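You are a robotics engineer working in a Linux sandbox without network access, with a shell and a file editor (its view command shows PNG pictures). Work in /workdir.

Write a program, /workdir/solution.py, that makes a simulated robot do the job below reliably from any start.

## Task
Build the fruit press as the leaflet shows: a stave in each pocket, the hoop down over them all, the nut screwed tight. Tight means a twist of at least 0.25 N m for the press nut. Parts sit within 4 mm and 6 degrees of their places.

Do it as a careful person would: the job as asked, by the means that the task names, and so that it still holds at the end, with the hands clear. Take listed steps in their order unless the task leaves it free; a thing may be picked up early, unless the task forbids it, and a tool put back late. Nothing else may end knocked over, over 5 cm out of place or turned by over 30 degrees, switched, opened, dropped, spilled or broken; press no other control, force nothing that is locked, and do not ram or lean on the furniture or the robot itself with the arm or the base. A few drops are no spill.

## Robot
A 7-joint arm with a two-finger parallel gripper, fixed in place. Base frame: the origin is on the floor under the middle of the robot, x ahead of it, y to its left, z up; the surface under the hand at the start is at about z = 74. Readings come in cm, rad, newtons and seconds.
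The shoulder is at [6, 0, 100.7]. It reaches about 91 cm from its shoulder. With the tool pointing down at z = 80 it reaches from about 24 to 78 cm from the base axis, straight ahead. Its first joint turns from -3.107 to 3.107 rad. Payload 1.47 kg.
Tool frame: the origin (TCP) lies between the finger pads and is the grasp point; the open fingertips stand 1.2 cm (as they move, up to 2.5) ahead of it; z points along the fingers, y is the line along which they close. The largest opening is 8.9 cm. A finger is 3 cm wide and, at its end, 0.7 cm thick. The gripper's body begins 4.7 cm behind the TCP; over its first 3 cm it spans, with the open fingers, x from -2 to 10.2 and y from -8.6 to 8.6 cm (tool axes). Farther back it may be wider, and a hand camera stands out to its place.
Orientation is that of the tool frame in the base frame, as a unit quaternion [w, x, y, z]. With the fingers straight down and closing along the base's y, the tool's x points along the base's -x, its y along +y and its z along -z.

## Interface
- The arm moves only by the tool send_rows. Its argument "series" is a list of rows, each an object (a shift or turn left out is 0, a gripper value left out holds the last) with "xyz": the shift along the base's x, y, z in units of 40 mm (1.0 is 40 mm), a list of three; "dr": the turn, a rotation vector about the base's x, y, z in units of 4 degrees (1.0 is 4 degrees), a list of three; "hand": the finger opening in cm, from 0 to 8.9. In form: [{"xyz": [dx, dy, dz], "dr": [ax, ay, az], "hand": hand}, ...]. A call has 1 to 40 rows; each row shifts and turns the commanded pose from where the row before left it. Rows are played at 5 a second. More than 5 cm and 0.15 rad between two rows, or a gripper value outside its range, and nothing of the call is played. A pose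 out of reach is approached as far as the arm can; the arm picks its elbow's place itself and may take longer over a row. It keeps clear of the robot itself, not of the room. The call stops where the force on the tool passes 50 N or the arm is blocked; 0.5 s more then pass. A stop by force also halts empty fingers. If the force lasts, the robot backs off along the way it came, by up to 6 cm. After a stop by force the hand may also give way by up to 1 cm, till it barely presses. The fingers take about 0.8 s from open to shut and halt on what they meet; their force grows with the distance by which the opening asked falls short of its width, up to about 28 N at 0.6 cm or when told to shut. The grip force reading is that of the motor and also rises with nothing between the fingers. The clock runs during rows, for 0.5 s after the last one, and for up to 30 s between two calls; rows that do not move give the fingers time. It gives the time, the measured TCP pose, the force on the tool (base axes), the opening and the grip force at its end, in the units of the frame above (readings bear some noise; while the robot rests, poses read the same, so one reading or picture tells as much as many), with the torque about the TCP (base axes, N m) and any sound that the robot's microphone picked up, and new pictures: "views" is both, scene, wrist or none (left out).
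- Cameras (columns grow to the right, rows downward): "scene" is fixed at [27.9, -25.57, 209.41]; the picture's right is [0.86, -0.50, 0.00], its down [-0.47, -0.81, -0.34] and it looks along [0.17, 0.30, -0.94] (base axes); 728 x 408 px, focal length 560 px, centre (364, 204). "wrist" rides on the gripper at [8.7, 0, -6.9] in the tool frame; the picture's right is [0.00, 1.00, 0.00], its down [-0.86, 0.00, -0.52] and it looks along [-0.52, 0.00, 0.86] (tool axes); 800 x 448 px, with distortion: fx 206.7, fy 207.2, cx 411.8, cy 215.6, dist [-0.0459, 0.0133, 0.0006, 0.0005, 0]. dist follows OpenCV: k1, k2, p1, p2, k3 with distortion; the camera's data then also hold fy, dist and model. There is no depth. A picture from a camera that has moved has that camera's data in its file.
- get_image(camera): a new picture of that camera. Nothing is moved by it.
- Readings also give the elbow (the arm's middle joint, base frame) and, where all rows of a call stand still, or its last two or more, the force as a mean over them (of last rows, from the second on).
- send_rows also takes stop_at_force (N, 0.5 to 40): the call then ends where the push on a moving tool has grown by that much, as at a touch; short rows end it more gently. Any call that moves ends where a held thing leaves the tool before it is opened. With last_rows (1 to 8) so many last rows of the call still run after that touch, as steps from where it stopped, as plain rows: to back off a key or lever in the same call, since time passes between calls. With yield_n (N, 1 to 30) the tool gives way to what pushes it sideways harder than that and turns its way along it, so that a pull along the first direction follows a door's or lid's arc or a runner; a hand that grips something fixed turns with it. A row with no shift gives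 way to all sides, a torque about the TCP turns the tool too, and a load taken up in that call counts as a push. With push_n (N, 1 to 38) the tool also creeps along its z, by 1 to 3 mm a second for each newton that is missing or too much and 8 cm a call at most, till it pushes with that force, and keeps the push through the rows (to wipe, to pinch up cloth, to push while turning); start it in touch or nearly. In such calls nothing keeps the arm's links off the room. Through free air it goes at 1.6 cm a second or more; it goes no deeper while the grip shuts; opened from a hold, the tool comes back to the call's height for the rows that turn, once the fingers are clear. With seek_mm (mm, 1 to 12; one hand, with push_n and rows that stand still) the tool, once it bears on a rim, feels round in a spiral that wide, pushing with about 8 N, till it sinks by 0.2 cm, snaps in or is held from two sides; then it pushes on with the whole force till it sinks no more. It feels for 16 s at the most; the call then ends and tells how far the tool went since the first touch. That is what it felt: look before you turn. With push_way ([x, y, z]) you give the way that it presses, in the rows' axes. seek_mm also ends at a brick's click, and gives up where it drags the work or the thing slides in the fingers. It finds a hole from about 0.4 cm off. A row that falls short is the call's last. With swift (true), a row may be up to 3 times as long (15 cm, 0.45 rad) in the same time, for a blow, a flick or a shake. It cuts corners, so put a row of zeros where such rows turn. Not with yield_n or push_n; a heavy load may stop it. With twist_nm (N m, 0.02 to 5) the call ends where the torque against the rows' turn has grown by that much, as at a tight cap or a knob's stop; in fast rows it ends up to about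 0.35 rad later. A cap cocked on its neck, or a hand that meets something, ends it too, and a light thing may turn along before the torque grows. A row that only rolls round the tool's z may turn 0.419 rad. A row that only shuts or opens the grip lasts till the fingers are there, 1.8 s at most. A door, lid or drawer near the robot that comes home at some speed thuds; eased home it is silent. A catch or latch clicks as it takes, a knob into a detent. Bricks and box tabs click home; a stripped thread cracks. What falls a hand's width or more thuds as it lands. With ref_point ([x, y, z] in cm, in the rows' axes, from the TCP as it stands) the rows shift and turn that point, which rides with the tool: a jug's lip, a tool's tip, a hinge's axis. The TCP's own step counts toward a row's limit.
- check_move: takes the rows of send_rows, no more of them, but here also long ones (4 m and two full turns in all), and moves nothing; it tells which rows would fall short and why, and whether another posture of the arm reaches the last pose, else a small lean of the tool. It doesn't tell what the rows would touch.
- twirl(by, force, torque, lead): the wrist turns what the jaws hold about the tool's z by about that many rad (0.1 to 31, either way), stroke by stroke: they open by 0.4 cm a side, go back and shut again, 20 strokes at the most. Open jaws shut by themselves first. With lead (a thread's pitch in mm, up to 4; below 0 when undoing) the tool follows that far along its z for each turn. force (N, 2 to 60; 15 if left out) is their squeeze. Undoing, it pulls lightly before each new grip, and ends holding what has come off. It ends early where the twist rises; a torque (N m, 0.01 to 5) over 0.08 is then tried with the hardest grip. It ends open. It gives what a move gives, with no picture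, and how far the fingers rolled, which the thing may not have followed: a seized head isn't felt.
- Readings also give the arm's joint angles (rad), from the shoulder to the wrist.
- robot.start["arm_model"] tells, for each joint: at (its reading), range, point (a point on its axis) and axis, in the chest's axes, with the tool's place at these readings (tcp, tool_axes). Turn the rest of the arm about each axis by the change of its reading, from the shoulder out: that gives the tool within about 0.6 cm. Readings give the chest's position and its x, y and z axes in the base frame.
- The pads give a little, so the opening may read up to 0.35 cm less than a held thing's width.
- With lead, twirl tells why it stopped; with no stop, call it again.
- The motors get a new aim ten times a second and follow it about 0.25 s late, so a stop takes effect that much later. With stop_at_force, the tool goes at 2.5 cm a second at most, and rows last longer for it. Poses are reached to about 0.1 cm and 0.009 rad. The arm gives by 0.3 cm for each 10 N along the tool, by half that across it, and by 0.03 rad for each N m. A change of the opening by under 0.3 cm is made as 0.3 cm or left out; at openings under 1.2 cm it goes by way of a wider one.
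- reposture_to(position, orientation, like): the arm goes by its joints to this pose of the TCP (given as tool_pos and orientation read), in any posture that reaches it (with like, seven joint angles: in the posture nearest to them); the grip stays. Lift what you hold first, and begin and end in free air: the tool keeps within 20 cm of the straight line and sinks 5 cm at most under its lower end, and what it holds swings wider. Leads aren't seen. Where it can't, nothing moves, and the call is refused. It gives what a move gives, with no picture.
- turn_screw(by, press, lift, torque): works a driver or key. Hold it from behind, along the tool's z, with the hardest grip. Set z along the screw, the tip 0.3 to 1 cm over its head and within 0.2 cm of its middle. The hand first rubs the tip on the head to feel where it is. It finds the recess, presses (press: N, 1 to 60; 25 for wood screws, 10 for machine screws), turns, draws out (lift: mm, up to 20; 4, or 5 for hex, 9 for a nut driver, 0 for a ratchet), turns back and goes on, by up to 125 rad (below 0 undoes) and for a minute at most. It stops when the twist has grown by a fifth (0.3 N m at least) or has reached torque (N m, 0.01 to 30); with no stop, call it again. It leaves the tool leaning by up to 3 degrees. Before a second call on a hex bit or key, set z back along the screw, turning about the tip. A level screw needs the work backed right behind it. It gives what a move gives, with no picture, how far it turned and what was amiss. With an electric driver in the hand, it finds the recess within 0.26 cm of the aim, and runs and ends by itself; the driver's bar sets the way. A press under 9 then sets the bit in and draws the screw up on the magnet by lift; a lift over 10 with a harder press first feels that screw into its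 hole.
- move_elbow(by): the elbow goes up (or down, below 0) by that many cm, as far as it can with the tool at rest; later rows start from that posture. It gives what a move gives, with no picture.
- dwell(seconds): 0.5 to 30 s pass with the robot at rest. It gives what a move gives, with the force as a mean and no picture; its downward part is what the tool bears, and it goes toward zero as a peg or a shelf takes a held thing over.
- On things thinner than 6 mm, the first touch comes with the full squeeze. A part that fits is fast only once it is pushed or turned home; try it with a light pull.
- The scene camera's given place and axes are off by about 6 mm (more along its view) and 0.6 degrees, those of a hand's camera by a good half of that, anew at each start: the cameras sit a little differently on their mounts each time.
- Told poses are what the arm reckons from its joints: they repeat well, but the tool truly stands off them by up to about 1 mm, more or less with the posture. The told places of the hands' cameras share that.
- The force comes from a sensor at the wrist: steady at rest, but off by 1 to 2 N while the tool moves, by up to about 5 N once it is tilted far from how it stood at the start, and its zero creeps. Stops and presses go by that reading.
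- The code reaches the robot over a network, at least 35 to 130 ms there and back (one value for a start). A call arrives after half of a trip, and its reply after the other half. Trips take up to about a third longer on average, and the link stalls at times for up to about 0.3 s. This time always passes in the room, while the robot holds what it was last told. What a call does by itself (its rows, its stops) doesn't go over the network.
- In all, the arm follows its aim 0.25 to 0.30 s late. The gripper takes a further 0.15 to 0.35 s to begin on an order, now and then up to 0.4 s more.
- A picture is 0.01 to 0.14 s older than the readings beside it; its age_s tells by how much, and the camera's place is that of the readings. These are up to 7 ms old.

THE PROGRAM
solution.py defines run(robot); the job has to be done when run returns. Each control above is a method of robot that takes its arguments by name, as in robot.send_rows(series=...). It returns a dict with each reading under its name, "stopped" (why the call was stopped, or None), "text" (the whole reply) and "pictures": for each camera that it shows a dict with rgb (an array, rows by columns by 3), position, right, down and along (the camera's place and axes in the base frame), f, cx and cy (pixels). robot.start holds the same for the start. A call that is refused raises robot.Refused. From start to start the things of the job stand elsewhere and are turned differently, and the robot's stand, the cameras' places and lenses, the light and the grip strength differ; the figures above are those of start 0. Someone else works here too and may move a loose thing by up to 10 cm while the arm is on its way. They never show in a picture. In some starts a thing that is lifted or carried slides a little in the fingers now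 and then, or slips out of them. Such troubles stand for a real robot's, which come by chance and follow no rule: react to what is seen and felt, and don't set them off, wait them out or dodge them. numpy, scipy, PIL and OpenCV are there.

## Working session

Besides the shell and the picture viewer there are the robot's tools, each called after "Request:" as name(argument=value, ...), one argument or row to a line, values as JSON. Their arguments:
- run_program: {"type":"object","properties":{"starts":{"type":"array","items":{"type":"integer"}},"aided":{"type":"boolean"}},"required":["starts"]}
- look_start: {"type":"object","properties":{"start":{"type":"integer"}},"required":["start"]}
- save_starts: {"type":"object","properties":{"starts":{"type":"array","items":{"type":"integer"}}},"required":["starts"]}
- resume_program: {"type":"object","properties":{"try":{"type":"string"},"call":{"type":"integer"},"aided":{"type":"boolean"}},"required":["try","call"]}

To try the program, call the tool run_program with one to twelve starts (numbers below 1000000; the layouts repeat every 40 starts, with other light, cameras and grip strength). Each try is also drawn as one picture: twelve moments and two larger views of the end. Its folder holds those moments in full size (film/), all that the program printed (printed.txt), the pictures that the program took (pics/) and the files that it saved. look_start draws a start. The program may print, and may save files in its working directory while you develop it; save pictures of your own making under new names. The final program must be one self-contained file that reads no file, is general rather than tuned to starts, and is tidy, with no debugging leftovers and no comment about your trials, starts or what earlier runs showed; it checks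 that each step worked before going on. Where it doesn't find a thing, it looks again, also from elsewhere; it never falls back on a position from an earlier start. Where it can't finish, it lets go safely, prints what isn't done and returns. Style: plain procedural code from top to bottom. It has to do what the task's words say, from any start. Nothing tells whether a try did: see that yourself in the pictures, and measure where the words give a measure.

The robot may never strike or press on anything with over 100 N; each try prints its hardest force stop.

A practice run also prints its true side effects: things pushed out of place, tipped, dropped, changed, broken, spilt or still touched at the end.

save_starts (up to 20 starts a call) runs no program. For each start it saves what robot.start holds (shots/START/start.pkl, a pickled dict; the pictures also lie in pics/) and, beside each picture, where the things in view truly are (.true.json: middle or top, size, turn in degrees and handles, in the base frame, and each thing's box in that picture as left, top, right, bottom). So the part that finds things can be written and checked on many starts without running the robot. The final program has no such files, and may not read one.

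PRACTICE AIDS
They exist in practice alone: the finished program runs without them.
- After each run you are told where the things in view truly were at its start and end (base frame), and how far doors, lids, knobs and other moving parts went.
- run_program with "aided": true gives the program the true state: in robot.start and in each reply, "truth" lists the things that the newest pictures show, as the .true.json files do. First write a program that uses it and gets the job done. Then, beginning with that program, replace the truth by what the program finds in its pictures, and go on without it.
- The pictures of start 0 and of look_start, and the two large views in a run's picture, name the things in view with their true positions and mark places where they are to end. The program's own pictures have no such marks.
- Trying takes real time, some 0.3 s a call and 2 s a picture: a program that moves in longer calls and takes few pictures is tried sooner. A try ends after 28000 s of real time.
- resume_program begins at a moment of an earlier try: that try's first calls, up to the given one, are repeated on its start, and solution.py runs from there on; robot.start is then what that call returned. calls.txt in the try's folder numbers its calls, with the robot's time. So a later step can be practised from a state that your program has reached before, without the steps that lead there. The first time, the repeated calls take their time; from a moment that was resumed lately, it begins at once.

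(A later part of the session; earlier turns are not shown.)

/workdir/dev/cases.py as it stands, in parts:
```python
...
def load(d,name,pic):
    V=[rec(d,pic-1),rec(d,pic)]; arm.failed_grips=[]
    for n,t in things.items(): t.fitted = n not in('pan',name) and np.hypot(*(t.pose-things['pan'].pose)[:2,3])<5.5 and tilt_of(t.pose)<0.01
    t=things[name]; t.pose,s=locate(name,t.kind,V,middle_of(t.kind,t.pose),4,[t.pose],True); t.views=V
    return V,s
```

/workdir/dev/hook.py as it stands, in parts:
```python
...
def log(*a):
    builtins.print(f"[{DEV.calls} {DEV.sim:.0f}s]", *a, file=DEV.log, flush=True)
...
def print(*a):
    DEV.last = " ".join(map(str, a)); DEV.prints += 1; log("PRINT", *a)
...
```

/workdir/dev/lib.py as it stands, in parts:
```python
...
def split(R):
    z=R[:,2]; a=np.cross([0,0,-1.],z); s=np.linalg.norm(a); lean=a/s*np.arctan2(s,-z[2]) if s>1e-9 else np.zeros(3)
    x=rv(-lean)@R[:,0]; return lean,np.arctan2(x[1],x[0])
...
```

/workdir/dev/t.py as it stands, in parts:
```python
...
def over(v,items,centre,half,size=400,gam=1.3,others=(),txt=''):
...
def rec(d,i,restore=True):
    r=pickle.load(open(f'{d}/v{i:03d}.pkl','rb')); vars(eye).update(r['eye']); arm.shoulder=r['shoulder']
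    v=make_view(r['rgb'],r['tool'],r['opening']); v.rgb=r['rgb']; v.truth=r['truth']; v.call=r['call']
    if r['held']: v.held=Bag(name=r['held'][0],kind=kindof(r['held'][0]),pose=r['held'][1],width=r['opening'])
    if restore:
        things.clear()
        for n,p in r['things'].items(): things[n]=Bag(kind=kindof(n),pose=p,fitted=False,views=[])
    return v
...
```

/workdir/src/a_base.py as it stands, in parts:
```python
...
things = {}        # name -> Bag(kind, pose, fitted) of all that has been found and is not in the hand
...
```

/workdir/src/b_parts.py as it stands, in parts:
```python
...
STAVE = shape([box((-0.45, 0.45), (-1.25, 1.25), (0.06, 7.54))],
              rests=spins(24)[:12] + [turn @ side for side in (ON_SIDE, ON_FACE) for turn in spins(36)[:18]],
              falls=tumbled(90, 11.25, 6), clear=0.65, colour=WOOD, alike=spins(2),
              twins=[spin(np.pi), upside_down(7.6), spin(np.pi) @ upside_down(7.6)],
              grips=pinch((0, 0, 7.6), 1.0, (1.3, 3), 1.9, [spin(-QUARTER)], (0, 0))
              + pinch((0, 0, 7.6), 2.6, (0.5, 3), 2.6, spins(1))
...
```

```bash
cd /workdir; for d in runs/019_start{3,6,8,30} runs/021_start{12,24} runs/022_start{0,9,14}; do echo "$d $(grep -A12 'STEP see_seated hoop' $d/log.txt | grep -m1 'fit HOOP' | sed -E 's/.*HOOP 1//; s/ +/ /g') | held $(grep -B14 'STEP see_seated hoop' -B30 $d/log.txt | grep 'fit HOOP' | tail -1 | sed -E 's/.*HOOP 1//; s/ +/ /g')"; done | cut -c6-210; awk '/^\[(49[0-9]|5[0-4][0-9]) /' runs/022_start34/log.txt | grep -E "LOCATE|DROP" | sed -E 's/ +/ /g' | cut -c1-120
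```

```text
019_start3  [ 40.29 -20.55 83.4 50.23 0. ] -> [ 40.31 -20.61 83.46 50.41 0.11] 0.86 | held  [ 40.3 -20.59 89.44 50.4 0.1 ] -> [ 40.35 -20.64 89.51 50.41 0.25] 0.8
019_start6  [ 57.95 18.95 83.4 -149.22 0. ] -> [ 57.89 18.92 83.56 -148.77 0.48] 0.94 | held  [ 57.99 18.95 89.47 -149.24 0.37] -> [ 57.89 18.97 89.54 -148.32 0.87] 0.9
019_start8  [ 59.23 20.82 83.4 -143.21 0.05] -> [ 59.25 20.69 83.58 -142.41 0.92] 0.92 | held  [ 59.32 20.83 89.48 -143.07 0.23] -> [ 59.22 20.84 89.5 -142.21 0.31] 0.87
019_start30  [ 40.47 -31.16 83.4 146.62 0. ] -> [ 40.52 -31.19 83.45 146.64 0.16] 0.89 | held  [ 40.52 -31.03 89.41 146.6 0.12] -> [ 40.55 -31. 89.41 145.91 0.26] 0.83
021_start12  [ 49. 18.93 83.4 -14.69 0. ] -> [ 49.03 18.97 83.46 -15.05 0.42] 0.86 | held  [ 49.01 18.9 89.36 -14.46 0.07] -> [ 49.14 18.85 89.36 -13.99 0.44] 0.81
021_start24  [ 47.17 20.81 83.4 -133.72 0. ] -> [ 47.21 20.79 83.42 -133.42 0.27] 0.86 | held  [ 47.25 20.85 89.47 -133.84 0.36] -> [ 47.2 20.89 89.47 -134.52 0.76] 0.86
022_start0  [ 60.62 17.45 83.4 140.83 0. ] -> [ 60.59 17.4 83.42 141.15 0.14] 0.88 | held  [ 60.6 17.34 89.44 140.61 0.31] -> [ 60.63 17.42 89.47 140.47 0.73] 0.84
022_start9  [ 55.18 29.8 83.4 -132.58 0. ] -> [ 55.18 29.74 83.42 -132.42 0.3 ] 0.87 | held  [ 55.18 29.72 89.48 -132.51 0.29] -> [ 55.12 29.76 89.45 -132.85 0.75] 0.82
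022_start14  [ 48.67 -25.84 83.4 77.32 0. ] -> [ 48.72 -25.89 83.43 77.02 0.21] 0.86 | held  [ 48.59 -25.79 89.43 77.27 0.11] -> [ 48.63 -25.78 89.45 77.1 0.52] 0.76
[495 1074s] DROP stave 8 8 22
[503 1092s] LOCATE stave 8 14 [28.7 47.97 77.29 47.26 33.26] 0.8 74s truth off 5.58 tilt 0
[510 1133s] LOCATE stave 8 4 [32.87 44.66 77.45 38.63 51.94] 0.62 10s truth off 1.82 tilt 0
[514 1150s] LOCATE stave 8 20 [ 50.01 33.1 77.36 -88.43 52.37] 0.48 177s truth off 5.08 tilt 0
[518 1187s] LOCATE stave 8 20 [ 70.09 15.71 75.87 -45.29 77.49] 0.98 168s truth off 13.03 tilt 0
[526 1232s] LOCATE stave 8 4 [ 71.17 15.99 76.47 -44.47 72.01] 0.26 11s truth off 13.91 tilt 0
[531 1252s] LOCATE stave 8 20 [ 44.54 57.48 75.5 175.8 90. ] 0.54 7s truth off 19.62 tilt 0
[536 1268s] LOCATE stave 8 20 [87.83 34.55 73.99 -0.75 0. ] 0.79 7s truth off 29.95 tilt 0
[541 1285s] LOCATE stave 8 4 [ 89.02 34.72 74.13 -179.66 22.06] 0.86 9s truth off 29.76 tilt 0
```

```bash
cd /workdir; cat > /tmp/a.py <<'E'
exec(open('/workdir/dev/t.py').read())
last=None
for i in range(84,147):
    r=pickle.load(open(f'/workdir/runs/022_start9/v{i:03d}.pkl','rb')); h=[t for t in r['truth'] if 'hoop' in t['name']]
    if h:
        y=[v for k,v in h[0].items() if 'turn' in k or 'yaw' in k]
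        if y!=last: print(i,r['call'],y,h[0]['centre'],r['held'] and r['held'][0])
        last=y
d='/workdir/runs/022_start34'; ims=[]
pics=[int(l.split()[-1]) for l in open(d+'/log.txt') if ' pic ' in l and 496<=int(l[1:].split()[0])<=510]
for p in pics:
    v=rec(d,p); print([ (t['centre'],t['tilt']) for t in v.truth if t['name']=='stave' and t['centre'][2]<80.5])
    ims.append(over(v,[(t.kind,t.pose) for n,t in things.items() if t.kind is STAVE and n!='stave 8'],(35,42,77),13,340))
cv2.imwrite('/tmp/m.png',np.hstack(ims[:4]))
E
python3 /tmp/a.py
```

```text
84 502 [-41.0] [79.7, 18.9, 75.9] None
85 512 [47.0] [55.2, 29.7, 90.4] hoop
86 514 [12.0] [40.1, 26.6, 101.0] hoop
87 516 [13.0] [55.4, 35.8, 100.9] hoop
88 518 [-73.0] [60.1, 31.5, 93.2] hoop
89 520 [13.0] [53.6, 34.7, 93.2] hoop
90 522 [99.0] [49.9, 28.5, 93.2] hoop
91 524 [47.0] [55.2, 29.7, 90.3] hoop
92 532 [48.0] [55.2, 29.7, 84.3] None
104 588 [51.0] [55.1, 30.2, 84.3] None
[([25.4, 44.5, 78.8], 0), ([36.1, 41.7, 78.8], 0)]
[([25.4, 44.5, 78.8], 0), ([36.1, 41.7, 78.8], 0)]
[([25.4, 44.5, 78.8], 0), ([36.1, 41.7, 78.8], 0)]
[([25.4, 44.5, 78.8], 0), ([36.1, 41.7, 78.8], 0)]
```

View /tmp/m.png

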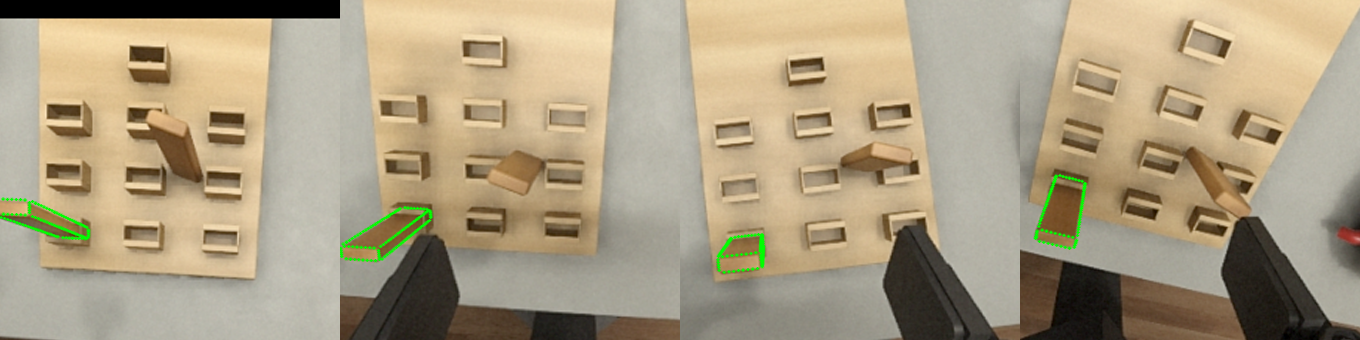

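```bash
cd /workdir; wc -l src/*.py; cat dev/build.sh; cat src/a_base.py src/b_parts.py
```

```text
  169 src/a_base.py
  149 src/b_parts.py
  178 src/c_vision.py
  205 src/d_arm.py
  222 src/e_find.py
  474 src/f_handle.py
  123 src/z_run.py
 1520 total
#!/bin/bash
# build.sh [extra files...]: concatenates the sources, extras and the dev hook
cd /workdir; cat src/[a-z]_*.py "$@" dev/hook.py > solution.py; python3 -c "import ast;ast.parse(open('solution.py').read())"
"""Build the fruit press: strainer, plate, ten staves, hoop, spacer, washer, wing nut.

Lengths are in cm. A pose is a 4 x 4 matrix in the base frame. Every part is described
by a few rings and boxes, which serve to find its edges in the wrist camera's pictures
and to keep the hand clear of it.
"""
from contextlib import suppress
from functools import lru_cache
from itertools import islice
from types import SimpleNamespace as Bag

import cv2
import numpy as np
from scipy.spatial.transform import Rotation

TABLE = 74.0
BOARD = 75.0
UP = np.array([0.0, 0.0, 1.0])

arm = Bag()        # the robot, its last reading, its commanded pose and what it holds
eye = Bag()        # the wrist camera's lens and its place on the hand
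things = {}        # name -> Bag(kind, pose, fitted) of all that has been found and is not in the hand


class Trouble(Exception):
    """A step did not work."""


class Missing(Exception):
    """A thing was looked for everywhere and not found."""


# ---------------------------------------------------------------- geometry

def rot(vector):
    return cv2.Rodrigues(np.array(vector, float))[0]


def turn_of(matrix):
    return Rotation.from_matrix(matrix[:3, :3]).as_rotvec()


def pose(place=(0, 0, 0), axes=np.eye(3)):
    result = np.eye(4)
    result[:3, :3], result[:3, 3] = axes, place
    return result


def spin(angle):
    return pose(axes=rot(UP * angle))


def inverse(frame):
    return pose(-frame[:3, 3] @ frame[:3, :3], frame[:3, :3].T)


def apply(frame, points):
    return points @ frame[:3, :3].T + frame[:3, 3]


def shifted(frame, shift):
    return pose(frame[:3, 3] + shift, frame[:3, :3])


def heading(angle):
    return np.array([np.cos(angle), np.sin(angle), 0.0])


def azimuth(vector):
    return np.arctan2(vector[1], vector[0])


def wrap(angle):
    return (angle + np.pi) % (2 * np.pi) - np.pi


def apart(one, other):
    return np.linalg.norm(one[:3, 3] - other[:3, 3])


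def tilt_of(frame):
    return np.arccos(np.clip(frame[2, 2], -1, 1))


def levelled(frame, height):
    """The pose stood upright at a height."""
    return pose((*frame[:2, 3], height), rot(UP * azimuth(frame[:3, 0])))


def cells(points):
    """Where points fall on a map of heights."""
    index = np.clip(points[..., :2] * 4 + 440, 0, 879).astype(int)
    return index[..., 0], index[..., 1]


def ring(inner, outer, low, high):
    return Bag(round=True, inner=inner, outer=outer, low=low, high=high)


def box(x, y, z):
    return Bag(round=False, low=np.array([x[0], y[0], z[0]], float), high=np.array([x[1], y[1], z[1]], float))


def line(start, end, step=0.3):
    """Points along a straight edge, each followed by the edge's direction."""
    start, end = np.array(start, float), np.array(end, float)
    length = np.linalg.norm(end - start)
    count = max(5, round(length / step))
    share = (np.arange(count)[:, None] + 1) / (count + 1)
    return np.c_[start + share * (end - start), np.tile((end - start) / length, (count, 1))]


def circle(radius, z, step=0.3):
    angle = np.linspace(0, 2 * np.pi, max(12, round(2 * np.pi * radius / step)), endpoint=False)
    cos, sin, zero = np.cos(angle), np.sin(angle), 0 * angle
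    return np.c_[radius * cos, radius * sin, zero + z, -sin, cos, zero]


def carried(frame, edges):
    return np.c_[apply(frame, edges[:, :3]), edges[:, 3:] @ frame[:3, :3].T]


def edges_of(solids):
    edges = []
    for solid in solids:
        if solid.round:
            edges += [circle(r, z) for r in (solid.inner, solid.outer) if r for z in (solid.low, solid.high)]
            continue
        for corner in np.ndindex(2, 2, 2):
            start = np.where(corner, solid.high, solid.low)
            edges += [line(start, np.where(np.arange(3) == axis, solid.high, start))
                      for axis in range(3) if not corner[axis]]
    return np.vstack(edges)


def skin_of(solids, step):
    """Points all over the solids' surfaces."""
    clouds = []
    for solid in solids:
        low, high = solid.low, solid.high
        if solid.round:
            low, high = (solid.inner, 0, low), (solid.outer, 2 * np.pi * solid.outer, high)
        scales = [np.linspace(a, b, int((b - a) / step) + 2) for a, b in zip(low, high)]
        grid = np.stack(np.meshgrid(*scales), -1).reshape(-1, 3)
        u, v, w = grid[((grid == low) | (grid == high)).any(1)].T
        clouds.append(np.c_[u * np.cos(v / solid.outer), u * np.sin(v / solid.outer), w] if solid.round else np.c_[u, v, w])
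    return np.vstack(clouds)


def blocked(solids, points, viewer):
    """Which of the points the solids hide from the viewer (all in the solids' frame)."""
    way = viewer - points
    way[np.abs(way) < 1e-9] = 1e-9
    hit = np.zeros(len(points), bool)
    for solid in solids:
        axes = slice(2, 3) if solid.round else slice(0, 3)
        one = (solid.low + 0.02 - points[:, axes]) / way[:, axes]
        other = (solid.high - 0.02 - points[:, axes]) / way[:, axes]
        first = np.maximum(np.minimum(one, other).max(1), 0)
        last = np.minimum(np.maximum(one, other).min(1), 1)
        crosses = first < last
        if solid.round:
            flat, flat_way = points[:, :2], way[:, :2]
            nearest = np.clip(-(flat * flat_way).sum(1) / (flat_way ** 2).sum(1), first, last)
            radius = [np.hypot(*(flat + t[:, None] * flat_way).T) for t in (nearest, first, last)]
            crosses &= (radius[0] < solid.outer - 0.02) & (np.maximum(radius[1], radius[2]) > solid.inner + 0.02)
        hit |= crosses
    return hit

# ---------------------------------------------------------------- the parts and the hand
# A part's frame stands in the middle of its underside.

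def shape(solids, edges=None, **more):
    skin = skin_of(solids, 0.2)
    middle = (skin.min(0) + skin.max(0)) / 2
    return Bag(solids=solids, skin=skin, middle=middle, edges=edges_of(solids) if edges is None else edges, **more)


def rectangle(x, y, z, step):
    corners = [(x[0], y[0], z), (x[1], y[0], z), (x[1], y[1], z), (x[0], y[1], z)]
    return np.vstack([line(corners[k - 1], corners[k], step) for k in range(4)])


def pan_edges():
    """The rim, the spindle's tip, and each pocket's outer wall and dividing wedges."""
    pocket = np.vstack([line((5.87, -1.3, 5.18), (5.87, 1.3, 5.18))]
                       + [line((4.8, side, 5.0), (5.7, side, 5.0))[::2] for side in (1.335, -1.335)])
    return np.vstack([circle(8.71, 4.56), circle(8.28, 4.62), circle(0.4, 14.58)]
                     + [carried(spin(k * np.pi / 5), pocket) for k in range(10)])


def fingertip(opening):
    """How far the fingertips stand ahead of the TCP."""
    return np.sqrt(5.5 ** 2 - (opening / 2 - 0.894) ** 2) - 3.0


def hand_solids(opening):
    """Fingers, knuckles and palm in the tool frame."""
    tip, half = fingertip(opening), opening / 2
    solids = []
    for side in (1, -1):
        for inner, outer, back, front in ((0, 0.7, 1.7, 0), (0, 1.3, 4, 1.7), (0, 2.1, 6.5, 4), (-0.3, 4.2, 9, 5.8)):
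            solids.append(box((-1.5, 1.5), sorted((side * (half + inner), side * (half + outer))), (tip - back, tip - front)))
    return solids + [box((-2, 2), (-5, 5), (-9, -4.7))]


def pinch(site, width, patch, depth, turns, seating=(), least=0.4, centring=0.4):
    """The ways to pinch a part at one site, each with the tool's pose in the part's frame.

    site: a point at the top of the gripped faces, which lie across the part's y; patch: their
    half width and height; depth: how far below the site the fingertips may go; turns: the turns
    of the part that bring like faces there. The tool may be pitched about the closing line;
    seating is the range of pitches, in degrees, with which the part can be put in its place;
    least is the shortest stretch of the faces that the pads must cover.
    """
    spots = np.stack(np.meshgrid(np.linspace(-patch[0], patch[0], 7), 0, np.linspace(0, patch[1], 25)), -1).reshape(-1, 3)
    brim = np.linspace((-4, 0, 0.1), (4, 0, 0.1), 81)
    tip, grips = fingertip(width), []
    for degrees in np.arange(-90, 91, 7.5):
        pitch = np.radians(degrees)
        for across in np.arange(-2, 2.1, 0.25):
            for spare in (0, 0.35) if seating else (0, 0.35, 0.7, 1.05):
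                tool = pose((across, 0, depth - spare - 1.5 * abs(np.sin(pitch))), rot((0, pitch, 0))) @ pose((0, 0, -tip))
                x, _, z = apply(inverse(tool), spots).T
                on_pad = (abs(x) < 1.35) & (z < tip - 0.08) & (z > tip - 2.8)
                contact = np.ptp(z[on_pad]) + (patch[0] == 0) * np.ptp(x[on_pad]) if on_pad.any() else 0
                if contact < least or z.min() < -3:
                    continue
                x, _, z = apply(inverse(tool), brim).T
                beside = brim[(abs(x) < 1.5) & (z < tip), 0]
                lopsided = abs(beside.mean()) if len(beside) and abs(degrees) < 65 else 0.5
                cost = 0.5 / contact + centring * lopsided + 0.4 * spare + pitch ** 2
                seats = bool(seating) and seating[0] <= degrees <= seating[1]
                grips += [Bag(tool=turn @ pose(site, rot((0, np.pi, 0))) @ tool, width=width, cost=cost, pitch=pitch, seats=seats)
                          for turn in turns]
    return grips


def spins(count):
    return [spin(2 * np.pi * k / count) for k in range(count)]


def upside_down(height):
    return pose((0, 0, height), rot((np.pi, 0, 0)))


def tipped(degrees, directions):
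    return [pose(axes=rot(heading(2 * np.pi * k / directions) * np.radians(degrees))) for k in range(directions)]


def tumbled(most, step, turns):
    """Attitudes tipped by up to `most` degrees, `step` degrees apart, each with a number of turns within a half turn."""
    return [spin(angle) @ pose(axes=rot((0, tip, 0))) @ turn
            for tip in np.radians(np.arange(0, most + 1, step))
            for angle in np.linspace(0, 2 * np.pi, max(1, round(360 * np.sin(tip) / step)), endpoint=False)
            for turn in spins(2 * turns)[:turns]]


SOCKETS = [(x, y) for y in (-6.4, 0, 6.4) for x in (-4.5, 0, 4.5)] + [(9, 0)]
SPINDLE_TOP, PAN_RADIUS, PAN_UNDERSIDE = 14.55, 9.0, 2.8
QUARTER = np.pi / 2
ON_SIDE = pose(axes=rot((QUARTER, 0, 0)))
ON_FACE = pose(axes=rot((0, QUARTER, 0)))
BODY = [box((-2, 10.4), (-4.5, 4.5), (-12, -4.7)), box((-4.5, 4.5), (-5, 5), (-28, -7.7))]

# Colours: log(red / green), log(green / blue), and how far a pixel may be from these.
WOOD, GREY, RED, BRASS = (0.27, 0.34, 0.22), (0.01, 0.04, 0.2), (0.9, 0.2, 0.55), (0.2, 0.6, 0.5)

# rests: the attitudes in which a thing is first looked for; falls: those that it may have after a fall;
# clear: how well its edges usually show;
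# alike: the turns that leave a part's seat the same; twins: further frames in which it may be gripped.
PAN = shape([ring(0, 8.2, 2.8, 3.4), ring(8.3, 8.6, 3.9, 4.55), ring(4.35, 4.55, 4.4, 5.05), ring(5.95, 6.15, 4.4, 5.05),
             ring(0, 0.57, 3.4, 14.4), box((-0.55, 0.55), (-10.4, -8.2), (1.5, 2.9))], pan_edges(), rests=spins(40)[:4], clear=0.8,
            twins=[], grips=pinch((0, 0, 14.4), 1.1, (0, 4), 3.5, spins(24), least=1.0))
TRAY = shape([box((-16.45, 16.45), (-11.93, 11.93), (0.9, 1))], rectangle((-16.45, 16.45), (-11.93, 11.93), 1, 1.0),
             rests=spins(120)[:60], clear=0.6)
RACK = shape([box((-10.9, 19.4), (-9.45, 9.45), (0.9, 1))] + [box((x - 1.05, x + 1.05), (y - 1.6, y + 1.6), (1, 2.5)) for x, y in SOCKETS],
             np.vstack([rectangle((-10.9, 19.4), (-9.45, 9.45), 1, 1.0)]
                       + [line((x + side, y - 1.3, 8.53), (x + side, y + 1.3, 8.53)) for x, y in SOCKETS for side in (-0.45, 0.45)]),
             rests=spins(120), clear=0.6)
STRAINER = shape([ring(0.6, 4.1, 0.05, 0.22), ring(0.6, 1.17, 0.22, 1.4)], rests=spins(1) + tipped(12, 6), falls=tumbled(72, 12, 1),
                 clear=0.7, colour=GREY, alike=spins(24), twins=[], grips=pinch((0, 0, 1.4), 2.35, (0, 1.15), 1.0, spins(24), (-15, 60)))
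PLATE = shape([ring(0.6, 4.18, 0.1, 1.37), ring(0.6, 1.48, 1.37, 4.18)], rests=spins(1) + tipped(12, 6), falls=tumbled(108, 12, 1),
              clear=0.8, colour=WOOD, alike=spins(24), twins=[], grips=pinch((0, 0, 4.18), 3.0, (0, 2.8), 2.2, spins(24), (-15, 60)))
SPACER = shape([ring(0.8, 2.09, 0.1, 3.1)], rests=spins(1) + tipped(25, 8) + tipped(90, 24)[:12], falls=tumbled(90, 15, 1),
               clear=0.8, colour=WOOD, alike=spins(24), twins=[upside_down(3.2)],
               grips=pinch((0, 0, 3.2), 4.2, (0, 3.2), 2.3, spins(24), (-23, 60)))
WASHER = shape([ring(0.75, 1.69, 0.04, 0.78)], rests=spins(1) + tipped(20, 8) + tipped(38, 12), falls=tumbled(90, 15, 1),
               clear=0.8, colour=BRASS, alike=spins(24), twins=[upside_down(0.8)],
               grips=pinch((0, 0, 0.8), 3.35, (0, 0.8), 0.68, spins(24), (-23, 60)))
NUT = shape([ring(0.6, 1.48, 0.05, 2.36), box((1.4, 4.15), (-0.52, 0.52), (0.92, 2.3)), box((-4.15, -1.4), (-0.52, 0.52), (0.92, 2.3))],
            rests=[tip @ turn for tip in spins(1) + tipped(25, 6) for turn in spins(24)[:12]]
            + [turn @ pose(axes=rot((0, roll, 0))) @ ON_SIDE for roll in (-0.23, 0.23) for turn in spins(24)],
            falls=tumbled(180, 18, 10), clear=0.7, colour=RED, alike=spins(2), twins=[],
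            grips=pinch((0, 0, 2.4), 3.0, (0, 2.4), 1.8, spins(2), (0, 0))
            + pinch((0, 0, 2.3), 8.3, (0.4, 1.4), 2.0, spins(4)[1::2], least=0.7)
            + pinch((0, 0, 2.3), 8.3, (1.2, 1.4), 2.3, [spin(a) for a in (1.35, 1.79, -1.35, -1.79)], least=2.2)
            + pinch((0, 0, 1.5), 2.4, (0.9, 2.4), 2.4, [turn @ pose((0, 0, 1.2)) @ ON_SIDE @ swap for turn in spins(2) for swap in spins(2)]))
HOOP = shape([ring(6.13, 6.37, 0, 1.76), ring(4.75, 6.37, 1.6, 1.82),
              box((6.3, 8.4), (-1.1, 1.1), (0.4, 1.6)), box((-8.4, -6.3), (-1.1, 1.1), (0.4, 1.6))],
             rests=spins(24)[:12], falls=tumbled(60, 10, 6), clear=0.7, colour=GREY, alike=spins(2), twins=[],
             grips=pinch((0, 5.45, 1.8), 1.75, (0, 1.8), 1.4,
                         [spin(np.radians(a + b)) for a in (-54, -18, 18, 54) for b in (0, 180)], (-23, 60), centring=2.5))
STAVE = shape([box((-0.45, 0.45), (-1.25, 1.25), (0.06, 7.54))],
              rests=spins(24)[:12] + [turn @ side for side in (ON_SIDE, ON_FACE) for turn in spins(36)[:18]],
              falls=tumbled(90, 11.25, 6), clear=0.65, colour=WOOD, alike=spins(2),
              twins=[spin(np.pi), upside_down(7.6), spin(np.pi) @ upside_down(7.6)],
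              grips=pinch((0, 0, 7.6), 1.0, (1.3, 3), 1.9, [spin(-QUARTER)], (0, 0))
              + pinch((0, 0, 7.6), 2.6, (0.5, 3), 2.6, spins(1))
              + pinch((0, 0, 1.3), 7.6, (0.5, 2.6), 2.2, [pose((0, 0, 3.8)) @ ON_SIDE]))
# Other things stand on the table beyond the rack; the hand keeps above them.
CLUTTER = shape([box((-14, 26), (11, 45), (11.9, 12))])
# Of a stave in the hand, the camera sees only one narrow side, with rounded corners.
HELD_STAVE = shape(STAVE.solids, np.vstack([line((-0.35, 1.3, z), (0.35, 1.3, z), 0.1) for z in (0.2, 7.6)]
                                           + [line((x, 1.3, 0.3), (x, 1.3, 5), 0.5) for x in (-0.465, 0.465)]), clear=0.7)
STAVES = [f"stave {number}" for number in range(10)]
PARTS = {"hoop": HOOP, "plate": PLATE, "strainer": STRAINER, "nut": NUT, "spacer": SPACER, "washer": WASHER}
```

```bash
cd /workdir; cat src/c_vision.py src/d_arm.py
```

```text
# ---------------------------------------------------------------- seeing

def project(camera, points):
    """Pixels (columns, rows) of points; what is behind the camera lands outside the picture."""
    local = apply(inverse(camera).astype(points.dtype), points)
    depth = np.maximum(local[..., 2], 0.01)
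    x, y = np.clip(local[..., 0] / depth, -3, 3), np.clip(local[..., 1] / depth, -3, 3)
    k1, k2, p1, p2 = eye.dist[:4]
    r2 = x * x + y * y
    scale = 1 + r2 * (k1 + k2 * r2) + 2 * p1 * y + 2 * p2 * x
    return np.stack([eye.f * (x * scale + p2 * r2) + eye.cx, eye.fy * (y * scale + p1 * r2) + eye.cy], -1)


def sample(image, pixels):
    pixels = pixels.astype(np.float32, copy=False)
    return cv2.remap(image, pixels, None, cv2.INTER_LINEAR)


def edge_field(image, blur):
    """Direction of the edge at each pixel as a doubled angle, of length near 1 on a clear edge."""
    gx, gy = cv2.Scharr(image, -1, 1, 0) / 32, cv2.Scharr(image, -1, 0, 1) / 32
    tensor = np.dstack([(gx * gx - gy * gy).sum(2), 2 * (gx * gy).sum(2), (gx * gx + gy * gy).sum(2)])
    tensor = cv2.GaussianBlur(tensor, (0, 0), blur)
    return tensor[..., :2] / (tensor[..., 2:] + 4 * np.percentile(tensor[..., 2], 30) + 6)


def make_view(rgb, tool, opening):
    image = cv2.GaussianBlur(rgb.astype(np.float32), (0, 0), 0.7)
    return Bag(image=image, tool=tool, hand=hand_solids(opening), held=None,
               fine=edge_field(image, 0.7), coarse=edge_field(image, 1.6))


def facing(kind, viewer):
    """The edges and outlines that a part turns toward a viewer (all in the part's frame)."""
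    edges = [kind.edges]
    for solid in kind.solids:
        if solid.round and np.hypot(*viewer[:2]) > solid.outer + 1 and solid.high - solid.low > 0.7:
            for side in (1, -1):
                angle = azimuth(viewer) + side * np.arccos(solid.outer / np.hypot(*viewer[:2]))
                foot = solid.outer * heading(angle)
                edges.append(line(foot + UP * solid.low, foot + UP * solid.high))
    edges = np.vstack(edges)
    return edges[~blocked(kind.solids, edges[:, :3], viewer)]


def in_sight(kind, points, view, others):
    """Which points of a part lie in the picture, hidden neither by the hand nor by other things."""
    camera = view.tool @ eye.mount
    pixels = project(camera, points)
    rows, columns = view.image.shape[:2]
    seen = (pixels > 6).all(1) & (pixels[:, 0] < columns - 6) & (pixels[:, 1] < rows - 65)
    screens = [(view.hand, view.tool)] + [(other.kind.solids, other.pose) for other in others]
    if view.held and view.held.kind.solids is not kind.solids:
        screens.append((view.held.kind.solids, view.tool @ view.held.pose))
    for solids, place in screens:
        back = inverse(place)
        seen &= ~blocked(solids, apply(back, points), apply(back, camera[:3, 3]))
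    return seen


def outline(kind, frame, view, others):
    """Those of a part's edges that a view shows, in the base frame."""
    edges = carried(frame, facing(kind, apply(inverse(frame), (view.tool @ eye.mount)[:3, 3])))
    return edges[in_sight(kind, edges[:, :3], view, others)]


def traced(camera, edges):
    """Pixels of the edge points and the edges' normals in the picture."""
    pixels = project(camera, edges[:, :3])
    along = project(camera, edges[:, :3] + 0.02 * edges[:, 3:]) - pixels
    along /= np.linalg.norm(along, axis=1, keepdims=True) + 1e-9
    return pixels, np.c_[-along[:, 1], along[:, 0]]


def doubled(normals):
    return np.c_[normals[:, 0] ** 2 - normals[:, 1] ** 2, 2 * normals[:, 0] * normals[:, 1]].astype(np.float32)


def edge_offsets(image, pixels, normals, reach):
    """How far along its normal the nearest clear edge lies from each pixel, and how clear it is."""
    steps = np.arange(-2 * round(reach) - 3, 2 * round(reach) + 4) / 2
    spots = pixels[:, None] + steps[:, None] * normals[:, None]
    along = np.c_[normals[:, 1], -normals[:, 0]][:, None]
    profile = sum(sample(image, spots + k * along) for k in (-1.2, 0, 1.2)) / 3
    slope = np.linalg.norm(profile[:, 2:] - profile[:, :-2], axis=2)
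    before, at, after = slope[:, :-2], slope[:, 1:-1], slope[:, 2:]
    steps = steps[2:-2]
    merit = ((at >= before) & (at > after)) * at / (at + 15) * np.exp(-(steps / reach) ** 2)
    best = np.arange(len(pixels)), merit.argmax(1)
    before, at, after = before[best], at[best], after[best]
    fraction = np.clip(0.5 * (after - before) / (2 * at - before - after + 1e-6), -0.5, 0.5)
    return steps[best[1]] + fraction / 2, (merit[best] > 0) * at ** 2 / (at ** 2 + 36)


def agreement(kind, frame, views, others=()):
    """From 0 to 1: how well the pictures show the part's edges at this pose."""
    marks = []
    for view in views:
        edges = outline(kind, frame, view, others)
        if len(edges):
            pixels, normals = traced(view.tool @ eye.mount, edges)
            marks.append((sample(view.fine, pixels[None])[0] * doubled(normals)).sum(1))
    return sum(m.sum() for m in marks) / (sum(len(m) for m in marks) + 5)


def likeness(kind, frame, views, others):
    """Up to 1: whether a part at this pose has its own colour in the pictures, and sharper edges than a shadow."""
    points, sharpness, colours = apply(frame, kind.skin[::7]), [[0.0]], [np.ones((1, 3))]
    for view in views:
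        camera, edges = view.tool @ eye.mount, outline(kind, frame, view, others)
        if len(edges):
            sharpness.append(edge_offsets(view.image, *traced(camera, edges), 1.5)[1])
            colours.append(sample(view.image, project(camera, points)[None])[0][in_sight(kind, points, view, others)])
    tints = -np.diff(np.log(np.vstack(colours) + 8))
    coloured = np.mean(np.linalg.norm(tints - kind.colour[:2], axis=1) < kind.colour[2])
    return min(1, np.concatenate(sharpness).mean() / 0.82) ** 2 * min(1, 0.5 + coloured)


def fit(kind, start, views, doubt, others=(), reaches=(4, 3, 2, 2, 1.5, 1.5), about=None, mount_doubt=None):
    """Move a pose until the part's edges lie on those in the pictures.

    doubt: how far off the start may be (three cm, three rad) in the frame `about`, by default the
    base's axes at the part's middle. With mount_doubt the camera's place on the hand is fitted too.
    """
    about = pose(apply(start, kind.middle)) if about is None else about
    pivot, axes = about[:3, 3], about[:3, :3]
    frame, total = start, np.zeros(12)
    prior = np.diag(1 / np.r_[doubt, np.full(6, 1e-6) if mount_doubt is None else mount_doubt] ** 2)
    for reach in reaches:
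        normal, pull = prior.copy(), -prior @ total
        for view in views:
            camera = view.tool @ eye.mount
            edges = outline(kind, frame, view, others)
            if len(edges) < 4:
                continue
            points = edges[:, :3]
            pixels, normals = traced(camera, edges)
            offset, clear = edge_offsets(view.image, pixels, normals, reach)
            gain = ((project(camera, points + 0.01 * np.eye(3)[:, None]) - pixels) * normals).sum(2).T / 0.01
            rows = np.c_[gain @ axes, np.cross(points - pivot, gain) @ axes,
                         -gain @ camera[:3, :3], -np.cross(points - camera[:3, 3], gain) @ camera[:3, :3]]
            weight = clear / (1 + (offset / (0.45 * reach)) ** 2)
            normal += rows.T @ (weight[:, None] * rows)
            pull += rows.T @ (weight * offset)
        step = np.linalg.solve(normal, pull)
        total += step
        frame = pose(pivot + axes @ step[:3], rot(axes @ step[3:6])) @ pose(-pivot) @ frame
        pivot = pivot + axes @ step[:3]
        if mount_doubt is not None:
            eye.mount = eye.mount @ pose(step[6:9], rot(step[9:]))
    return frame, agreement(kind, frame, views, others)


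def scan(kind, rests, views, centre, radius, heights=None):
    """Poses of a part near a place, the likeliest first. The rests are its poses over the origin; given heights, it is laid on them."""
    steps, size = (np.arange(28) - 13.5) * 0.35, 28 * 0.35
    square = np.stack(np.meshgrid(steps, steps, 0), -1).reshape(-1, 3).astype(np.float32)
    count = int(np.ceil(2 * radius / size))
    tiles = [np.array([i - (count - 1) / 2, j - (count - 1) / 2, 0]) * size for i, j in np.ndindex(count, count)]
    feet = kind.skin[np.random.default_rng(0).permutation(len(kind.skin))[:200]]
    found = []
    for tile in [tile for tile in tiles if np.linalg.norm(tile) < radius + size / 4]:
        for rest in rests:
            frame, grid = shifted(rest, tile + centre * (1, 1, 0)), square.copy()
            if heights is not None:
                points = apply(frame, feet).astype(np.float32)[:, None]
                grid[:, 2] = (heights[cells(points + square)] - points[..., 2]).max(0)
            total, weight = np.zeros(len(grid)), 5
            for view in views:
                camera = view.tool @ eye.mount
                edges = facing(kind, apply(inverse(frame), camera[:3, 3]))
                edges = carried(frame, edges[np.linspace(0, len(edges) - 1, min(48, len(edges))).astype(int)])
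                field = sample(view.coarse, project(camera, edges[:, None, :3].astype(np.float32) + grid))
                total += np.einsum("pgk,pk->g", field, doubled(traced(camera, edges)[1]))
                weight += len(edges)
            found.append((total.max() / weight, shifted(frame, grid[total.argmax()])))
    return [frame for _, frame in sorted(found, key=lambda entry: -entry[0])]

# ---------------------------------------------------------------- moving

def note(reply):
    w, x, y, z = reply["orientation"]
    arm.tool = pose(reply["tool_pos"], Rotation.from_quat([x, y, z, w]).as_matrix())
    arm.opening = reply["gripper_width"]
    arm.force = np.array(reply["force"])
    arm.torque = np.array(reply["wrist_torque"])
    arm.joints = reply["joint angles"]
    arm.stopped = reply["stopped"]


def call(control, **arguments):
    try:
        note(getattr(arm.robot, control)(**arguments))
    except arm.robot.Refused as refusal:
        raise Trouble(str(refusal)) from None


def reach_of(point):
    return np.hypot(*(point - arm.shoulder)[:2])


def bearing(point):
    return azimuth(point - arm.shoulder)


def attitude(angle, pitch=0.0):
    """Fingers down with the camera's side toward the angle, then swung toward that side by the pitch."""
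    side = heading(angle)
    return np.c_[side, np.cross(-UP, side), -UP] @ rot((0, pitch, 0))


def lean_and_roll(tool):
    """The turn that tips the tool out of the vertical, and the camera's side measured from the arm's bearing."""
    axis = np.cross(-UP, tool[:3, 2])
    sine = np.linalg.norm(axis) + 1e-9
    lean = axis / sine * np.arctan2(sine, -tool[2, 2])
    return lean, wrap(azimuth(rot(-lean) @ tool[:3, 0]) - bearing(tool[:3, 3]))


def strain(tools):
    """How awkward each of these tool poses is for the arm; infinite where it cannot take it."""
    side, fingers, out = tools[:, :3, 0], tools[:, :3, 2], tools[:, :3, 3] - arm.shoulder
    along = (out * fingers).sum(1)
    stretch = np.hypot(np.sqrt(np.maximum((out ** 2).sum(1) - along ** 2, 0)) - 7.6, along - 24.7)
    lean = np.arccos(np.clip(-fingers[:, 2], -1, 1))
    level_side = side + fingers * (side[:, 2] / (1.001 - fingers[:, 2]))[:, None]
    roll = abs(wrap(azimuth(level_side.T) - azimuth(out.T)))
    overhang = np.maximum(np.hypot(*(out - 24.7 * fingers).T[:2]) - np.maximum(np.hypot(*out.T[:2]), 48), 0)
    cost = lean ** 2 + 0.1 * roll ** 2 + 0.12 * overhang + 2 * np.maximum(-side[:, 2], 0) + 0.3 * np.maximum(stretch - 61.5, 0)
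    return np.where((stretch > 21) & (stretch < 63.9) & (roll + 0.5 * lean < 2.6) & (lean < 1.25) & (overhang < 12), cost, np.inf)


def between(start, goal, step):
    """Poses along the straight way to a goal; the wrist never rolls through its stop."""
    (lean, roll), (last_lean, last_roll) = lean_and_roll(start), lean_and_roll(goal)
    place, shift = start[:3, 3], goal[:3, 3] - start[:3, 3]
    swing = last_roll - roll + wrap(bearing(goal[:3, 3]) - bearing(place))
    count = int(max(np.linalg.norm(shift) / step, np.hypot(swing, np.linalg.norm(last_lean - lean)) / 0.1)) + 1
    return [pose(place + share * shift, rot(lean + share * (last_lean - lean)) @ attitude(bearing(place) + roll + share * swing))
            for share in np.arange(1, count + 1) / count]


def play(poses, hand=None, **options):
    """Send the tool through the poses. True where a stop that was asked for ended the move."""
    rows = [{"xyz": ((other[:3, 3] - one[:3, 3]) / 4).tolist(), "dr": (np.degrees(turn_of(other @ inverse(one))) / 4).tolist()}
            for one, other in zip([arm.aim] + poses, poses)]
    if hand is not None:
        rows[0]["hand"] = float(hand)
    for first in range(0, len(rows), 40):
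        call("send_rows", series=rows[first:first + 40], **options)
        astray = apart(arm.tool, poses[first:first + 40][-1]) > 1.0
        if arm.stopped or astray:
            break
    if arm.stopped or astray or "push_n" in options:
        arm.aim, arm.readings = arm.tool, 0
    elif np.linalg.norm(arm.force) < 6:
        # The commanded pose is not told, so it is estimated as a running mean of the readings.
        arm.readings = min(arm.readings + 1, 4)
        arm.aim = pose(poses[-1][:3, 3] + (arm.tool - poses[-1])[:3, 3] / arm.readings,
                       rot(turn_of(arm.tool @ inverse(poses[-1])) / arm.readings) @ poses[-1][:3, :3])
    else:
        arm.aim = poses[-1]
    if arm.held and (arm.opening < arm.held.width - 0.6 or "left the tool" in (arm.stopped or "")):
        arm.held = None
        raise Trouble("it slipped out of the fingers")
    if not options and (arm.stopped or astray):
        raise Trouble(arm.stopped or "the arm fell short")
    return bool(arm.stopped)


def go(*goals, step=2.5, hand=None):
    poses = [arm.aim]
    for goal in goals:
        poses += between(poses[-1], goal, step) + [goal]
    play(poses[1:] + poses[-1:], hand)


def feel(goal, force=5, step=0.25):
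    """Go slowly toward a goal. True where something is touched on the way."""
    return play(between(arm.aim, goal, step) + [goal], stop_at_force=force)


def settle(goal, point=np.zeros(3), within=0.07):
    """Correct the pose until a point of the tool frame is where the goal wants it."""
    for _ in range(3):
        if np.linalg.norm(apply(arm.tool, point) - apply(goal, point)) < within:
            return
        go(goal)


def set_hand(opening):
    play([arm.aim], opening)


def terrain(margin=0.0, without=()):
    """A map of the heights of all known things, in quarter centimetres, widened by a margin."""
    heights = np.full((880, 880), TABLE, np.float32)
    for name, thing in things.items():
        if name not in without:
            points = apply(thing.pose, thing.kind.skin)
            np.maximum.at(heights, cells(points), points[:, 2].astype(np.float32))
    size = 2 * round(4 * margin) + 1
    return cv2.dilate(heights, cv2.getStructuringElement(cv2.MORPH_ELLIPSE, (size, size)))


def dip(heights, frame, points):
    """How far the points of a frame dip below the heights."""
    points = apply(frame, points)
    return (heights[cells(points)] - points[:, 2]).max()


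@lru_cache(maxsize=20)
def hand_skin(*openings):
    """Points all over the hand at these openings."""
    return np.vstack([skin_of(hand_solids(opening), 0.5) for opening in openings] + [skin_of(BODY, 1.0)])


def laden_skin(*openings):
    """Points all over the hand and over what it holds."""
    return np.vstack([hand_skin(*openings)] + ([apply(arm.held.pose, arm.held.kind.skin[::3])] if arm.held else []))


def reposture(tool):
    """Go by the joints to a pose, with the elbow up and the arm in one plane."""
    x, y, z, w = Rotation.from_matrix(tool[:3, :3]).as_quat().tolist()
    like = [float(bearing(tool[:3, 3])), 0, 0, 2, 0, 1.2, -float(lean_and_roll(tool)[1])]
    call("reposture_to", position=tool[:3, 3].tolist(), orientation=[w, x, y, z], like=like)
    arm.aim, arm.readings = arm.tool, 1


def untwist():
    """Take out the twist that the upper arm gathers on its way, before a joint runs into its stop."""
    if abs(arm.joints[2]) > 0.5:
        call("move_elbow", by=10)
        arm.aim, arm.readings = arm.tool, 1
    if abs(arm.joints[2]) > (1.2 if arm.held else 0.7):
        feel(shifted(arm.aim, UP * max(0, dip(terrain(5), arm.aim, laden_skin(arm.opening)) + 5.5)), 10, 0.5)
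        reposture(arm.aim)


def travel(*goals, hand=None):
    """Go by way of the goals, rising over what is known to be in the way. A part is carried low."""
    untwist()
    poses = [arm.aim]
    for goal in goals:
        poses += between(poses[-1], goal, 2.0 if arm.held else 3.0)
    points = laden_skin(arm.opening, hand or arm.opening)
    heights = terrain(1.5)
    heights = heights + 0.9 if arm.held else np.maximum(heights + 2.5, TABLE + 9)
    given = np.array([each[2, 3] for each in poses])
    levels = given + [dip(heights, each, points) for each in poses]
    levels = np.maximum(levels, np.maximum(np.r_[levels[1:], 0], np.r_[0, levels[:-1]]))
    kept = [0, -1] if arm.held else slice(None)
    levels[kept] = np.maximum(levels, given)[kept]
    index = np.arange(len(poses))
    levels = (levels - 2.5 * abs(index[:, None] - index)).max(1)
    raised = [shifted(each, UP * lift) for each, lift in zip(poses, levels - given)]
    rise = between(arm.aim, raised[0], 2.0) + raised[:1]
    if hand is not None:
        play(rise)
        rise = raised[:1]
    play(rise + raised + between(raised[-1], poses[-1], 2.0) + poses[-1:] * 2, hand)


def snap():
    view = make_view(arm.robot.get_image(camera="wrist")["pictures"]["wrist"]["rgb"], arm.tool, arm.opening)
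    view.held = arm.held
    return view


def look(target, distance, turn=0.0, pitch=0.0):
    """Take a picture of a place. The camera's side is turned from the arm's bearing; the tool leans as far as it must."""
    outward, heights, points = heading(bearing(target)), terrain(1.5), laden_skin(8.9)
    for lean in sorted(np.arange(-0.9, 1.2, 0.06), key=abs):
        axes = rot(np.cross(outward, UP) * lean) @ attitude(azimuth(outward) + turn, pitch)
        tool = pose(target - axes @ apply(eye.mount, UP * distance), axes)
        tool = shifted(tool, UP * max(0, dip(heights, tool, points) + 2.5))
        if strain(tool[None])[0] < np.inf:
            travel(tool, hand=8.9 if arm.opening < 8 and not arm.held else None)
            return snap()
    raise Trouble("a place is out of sight")
```

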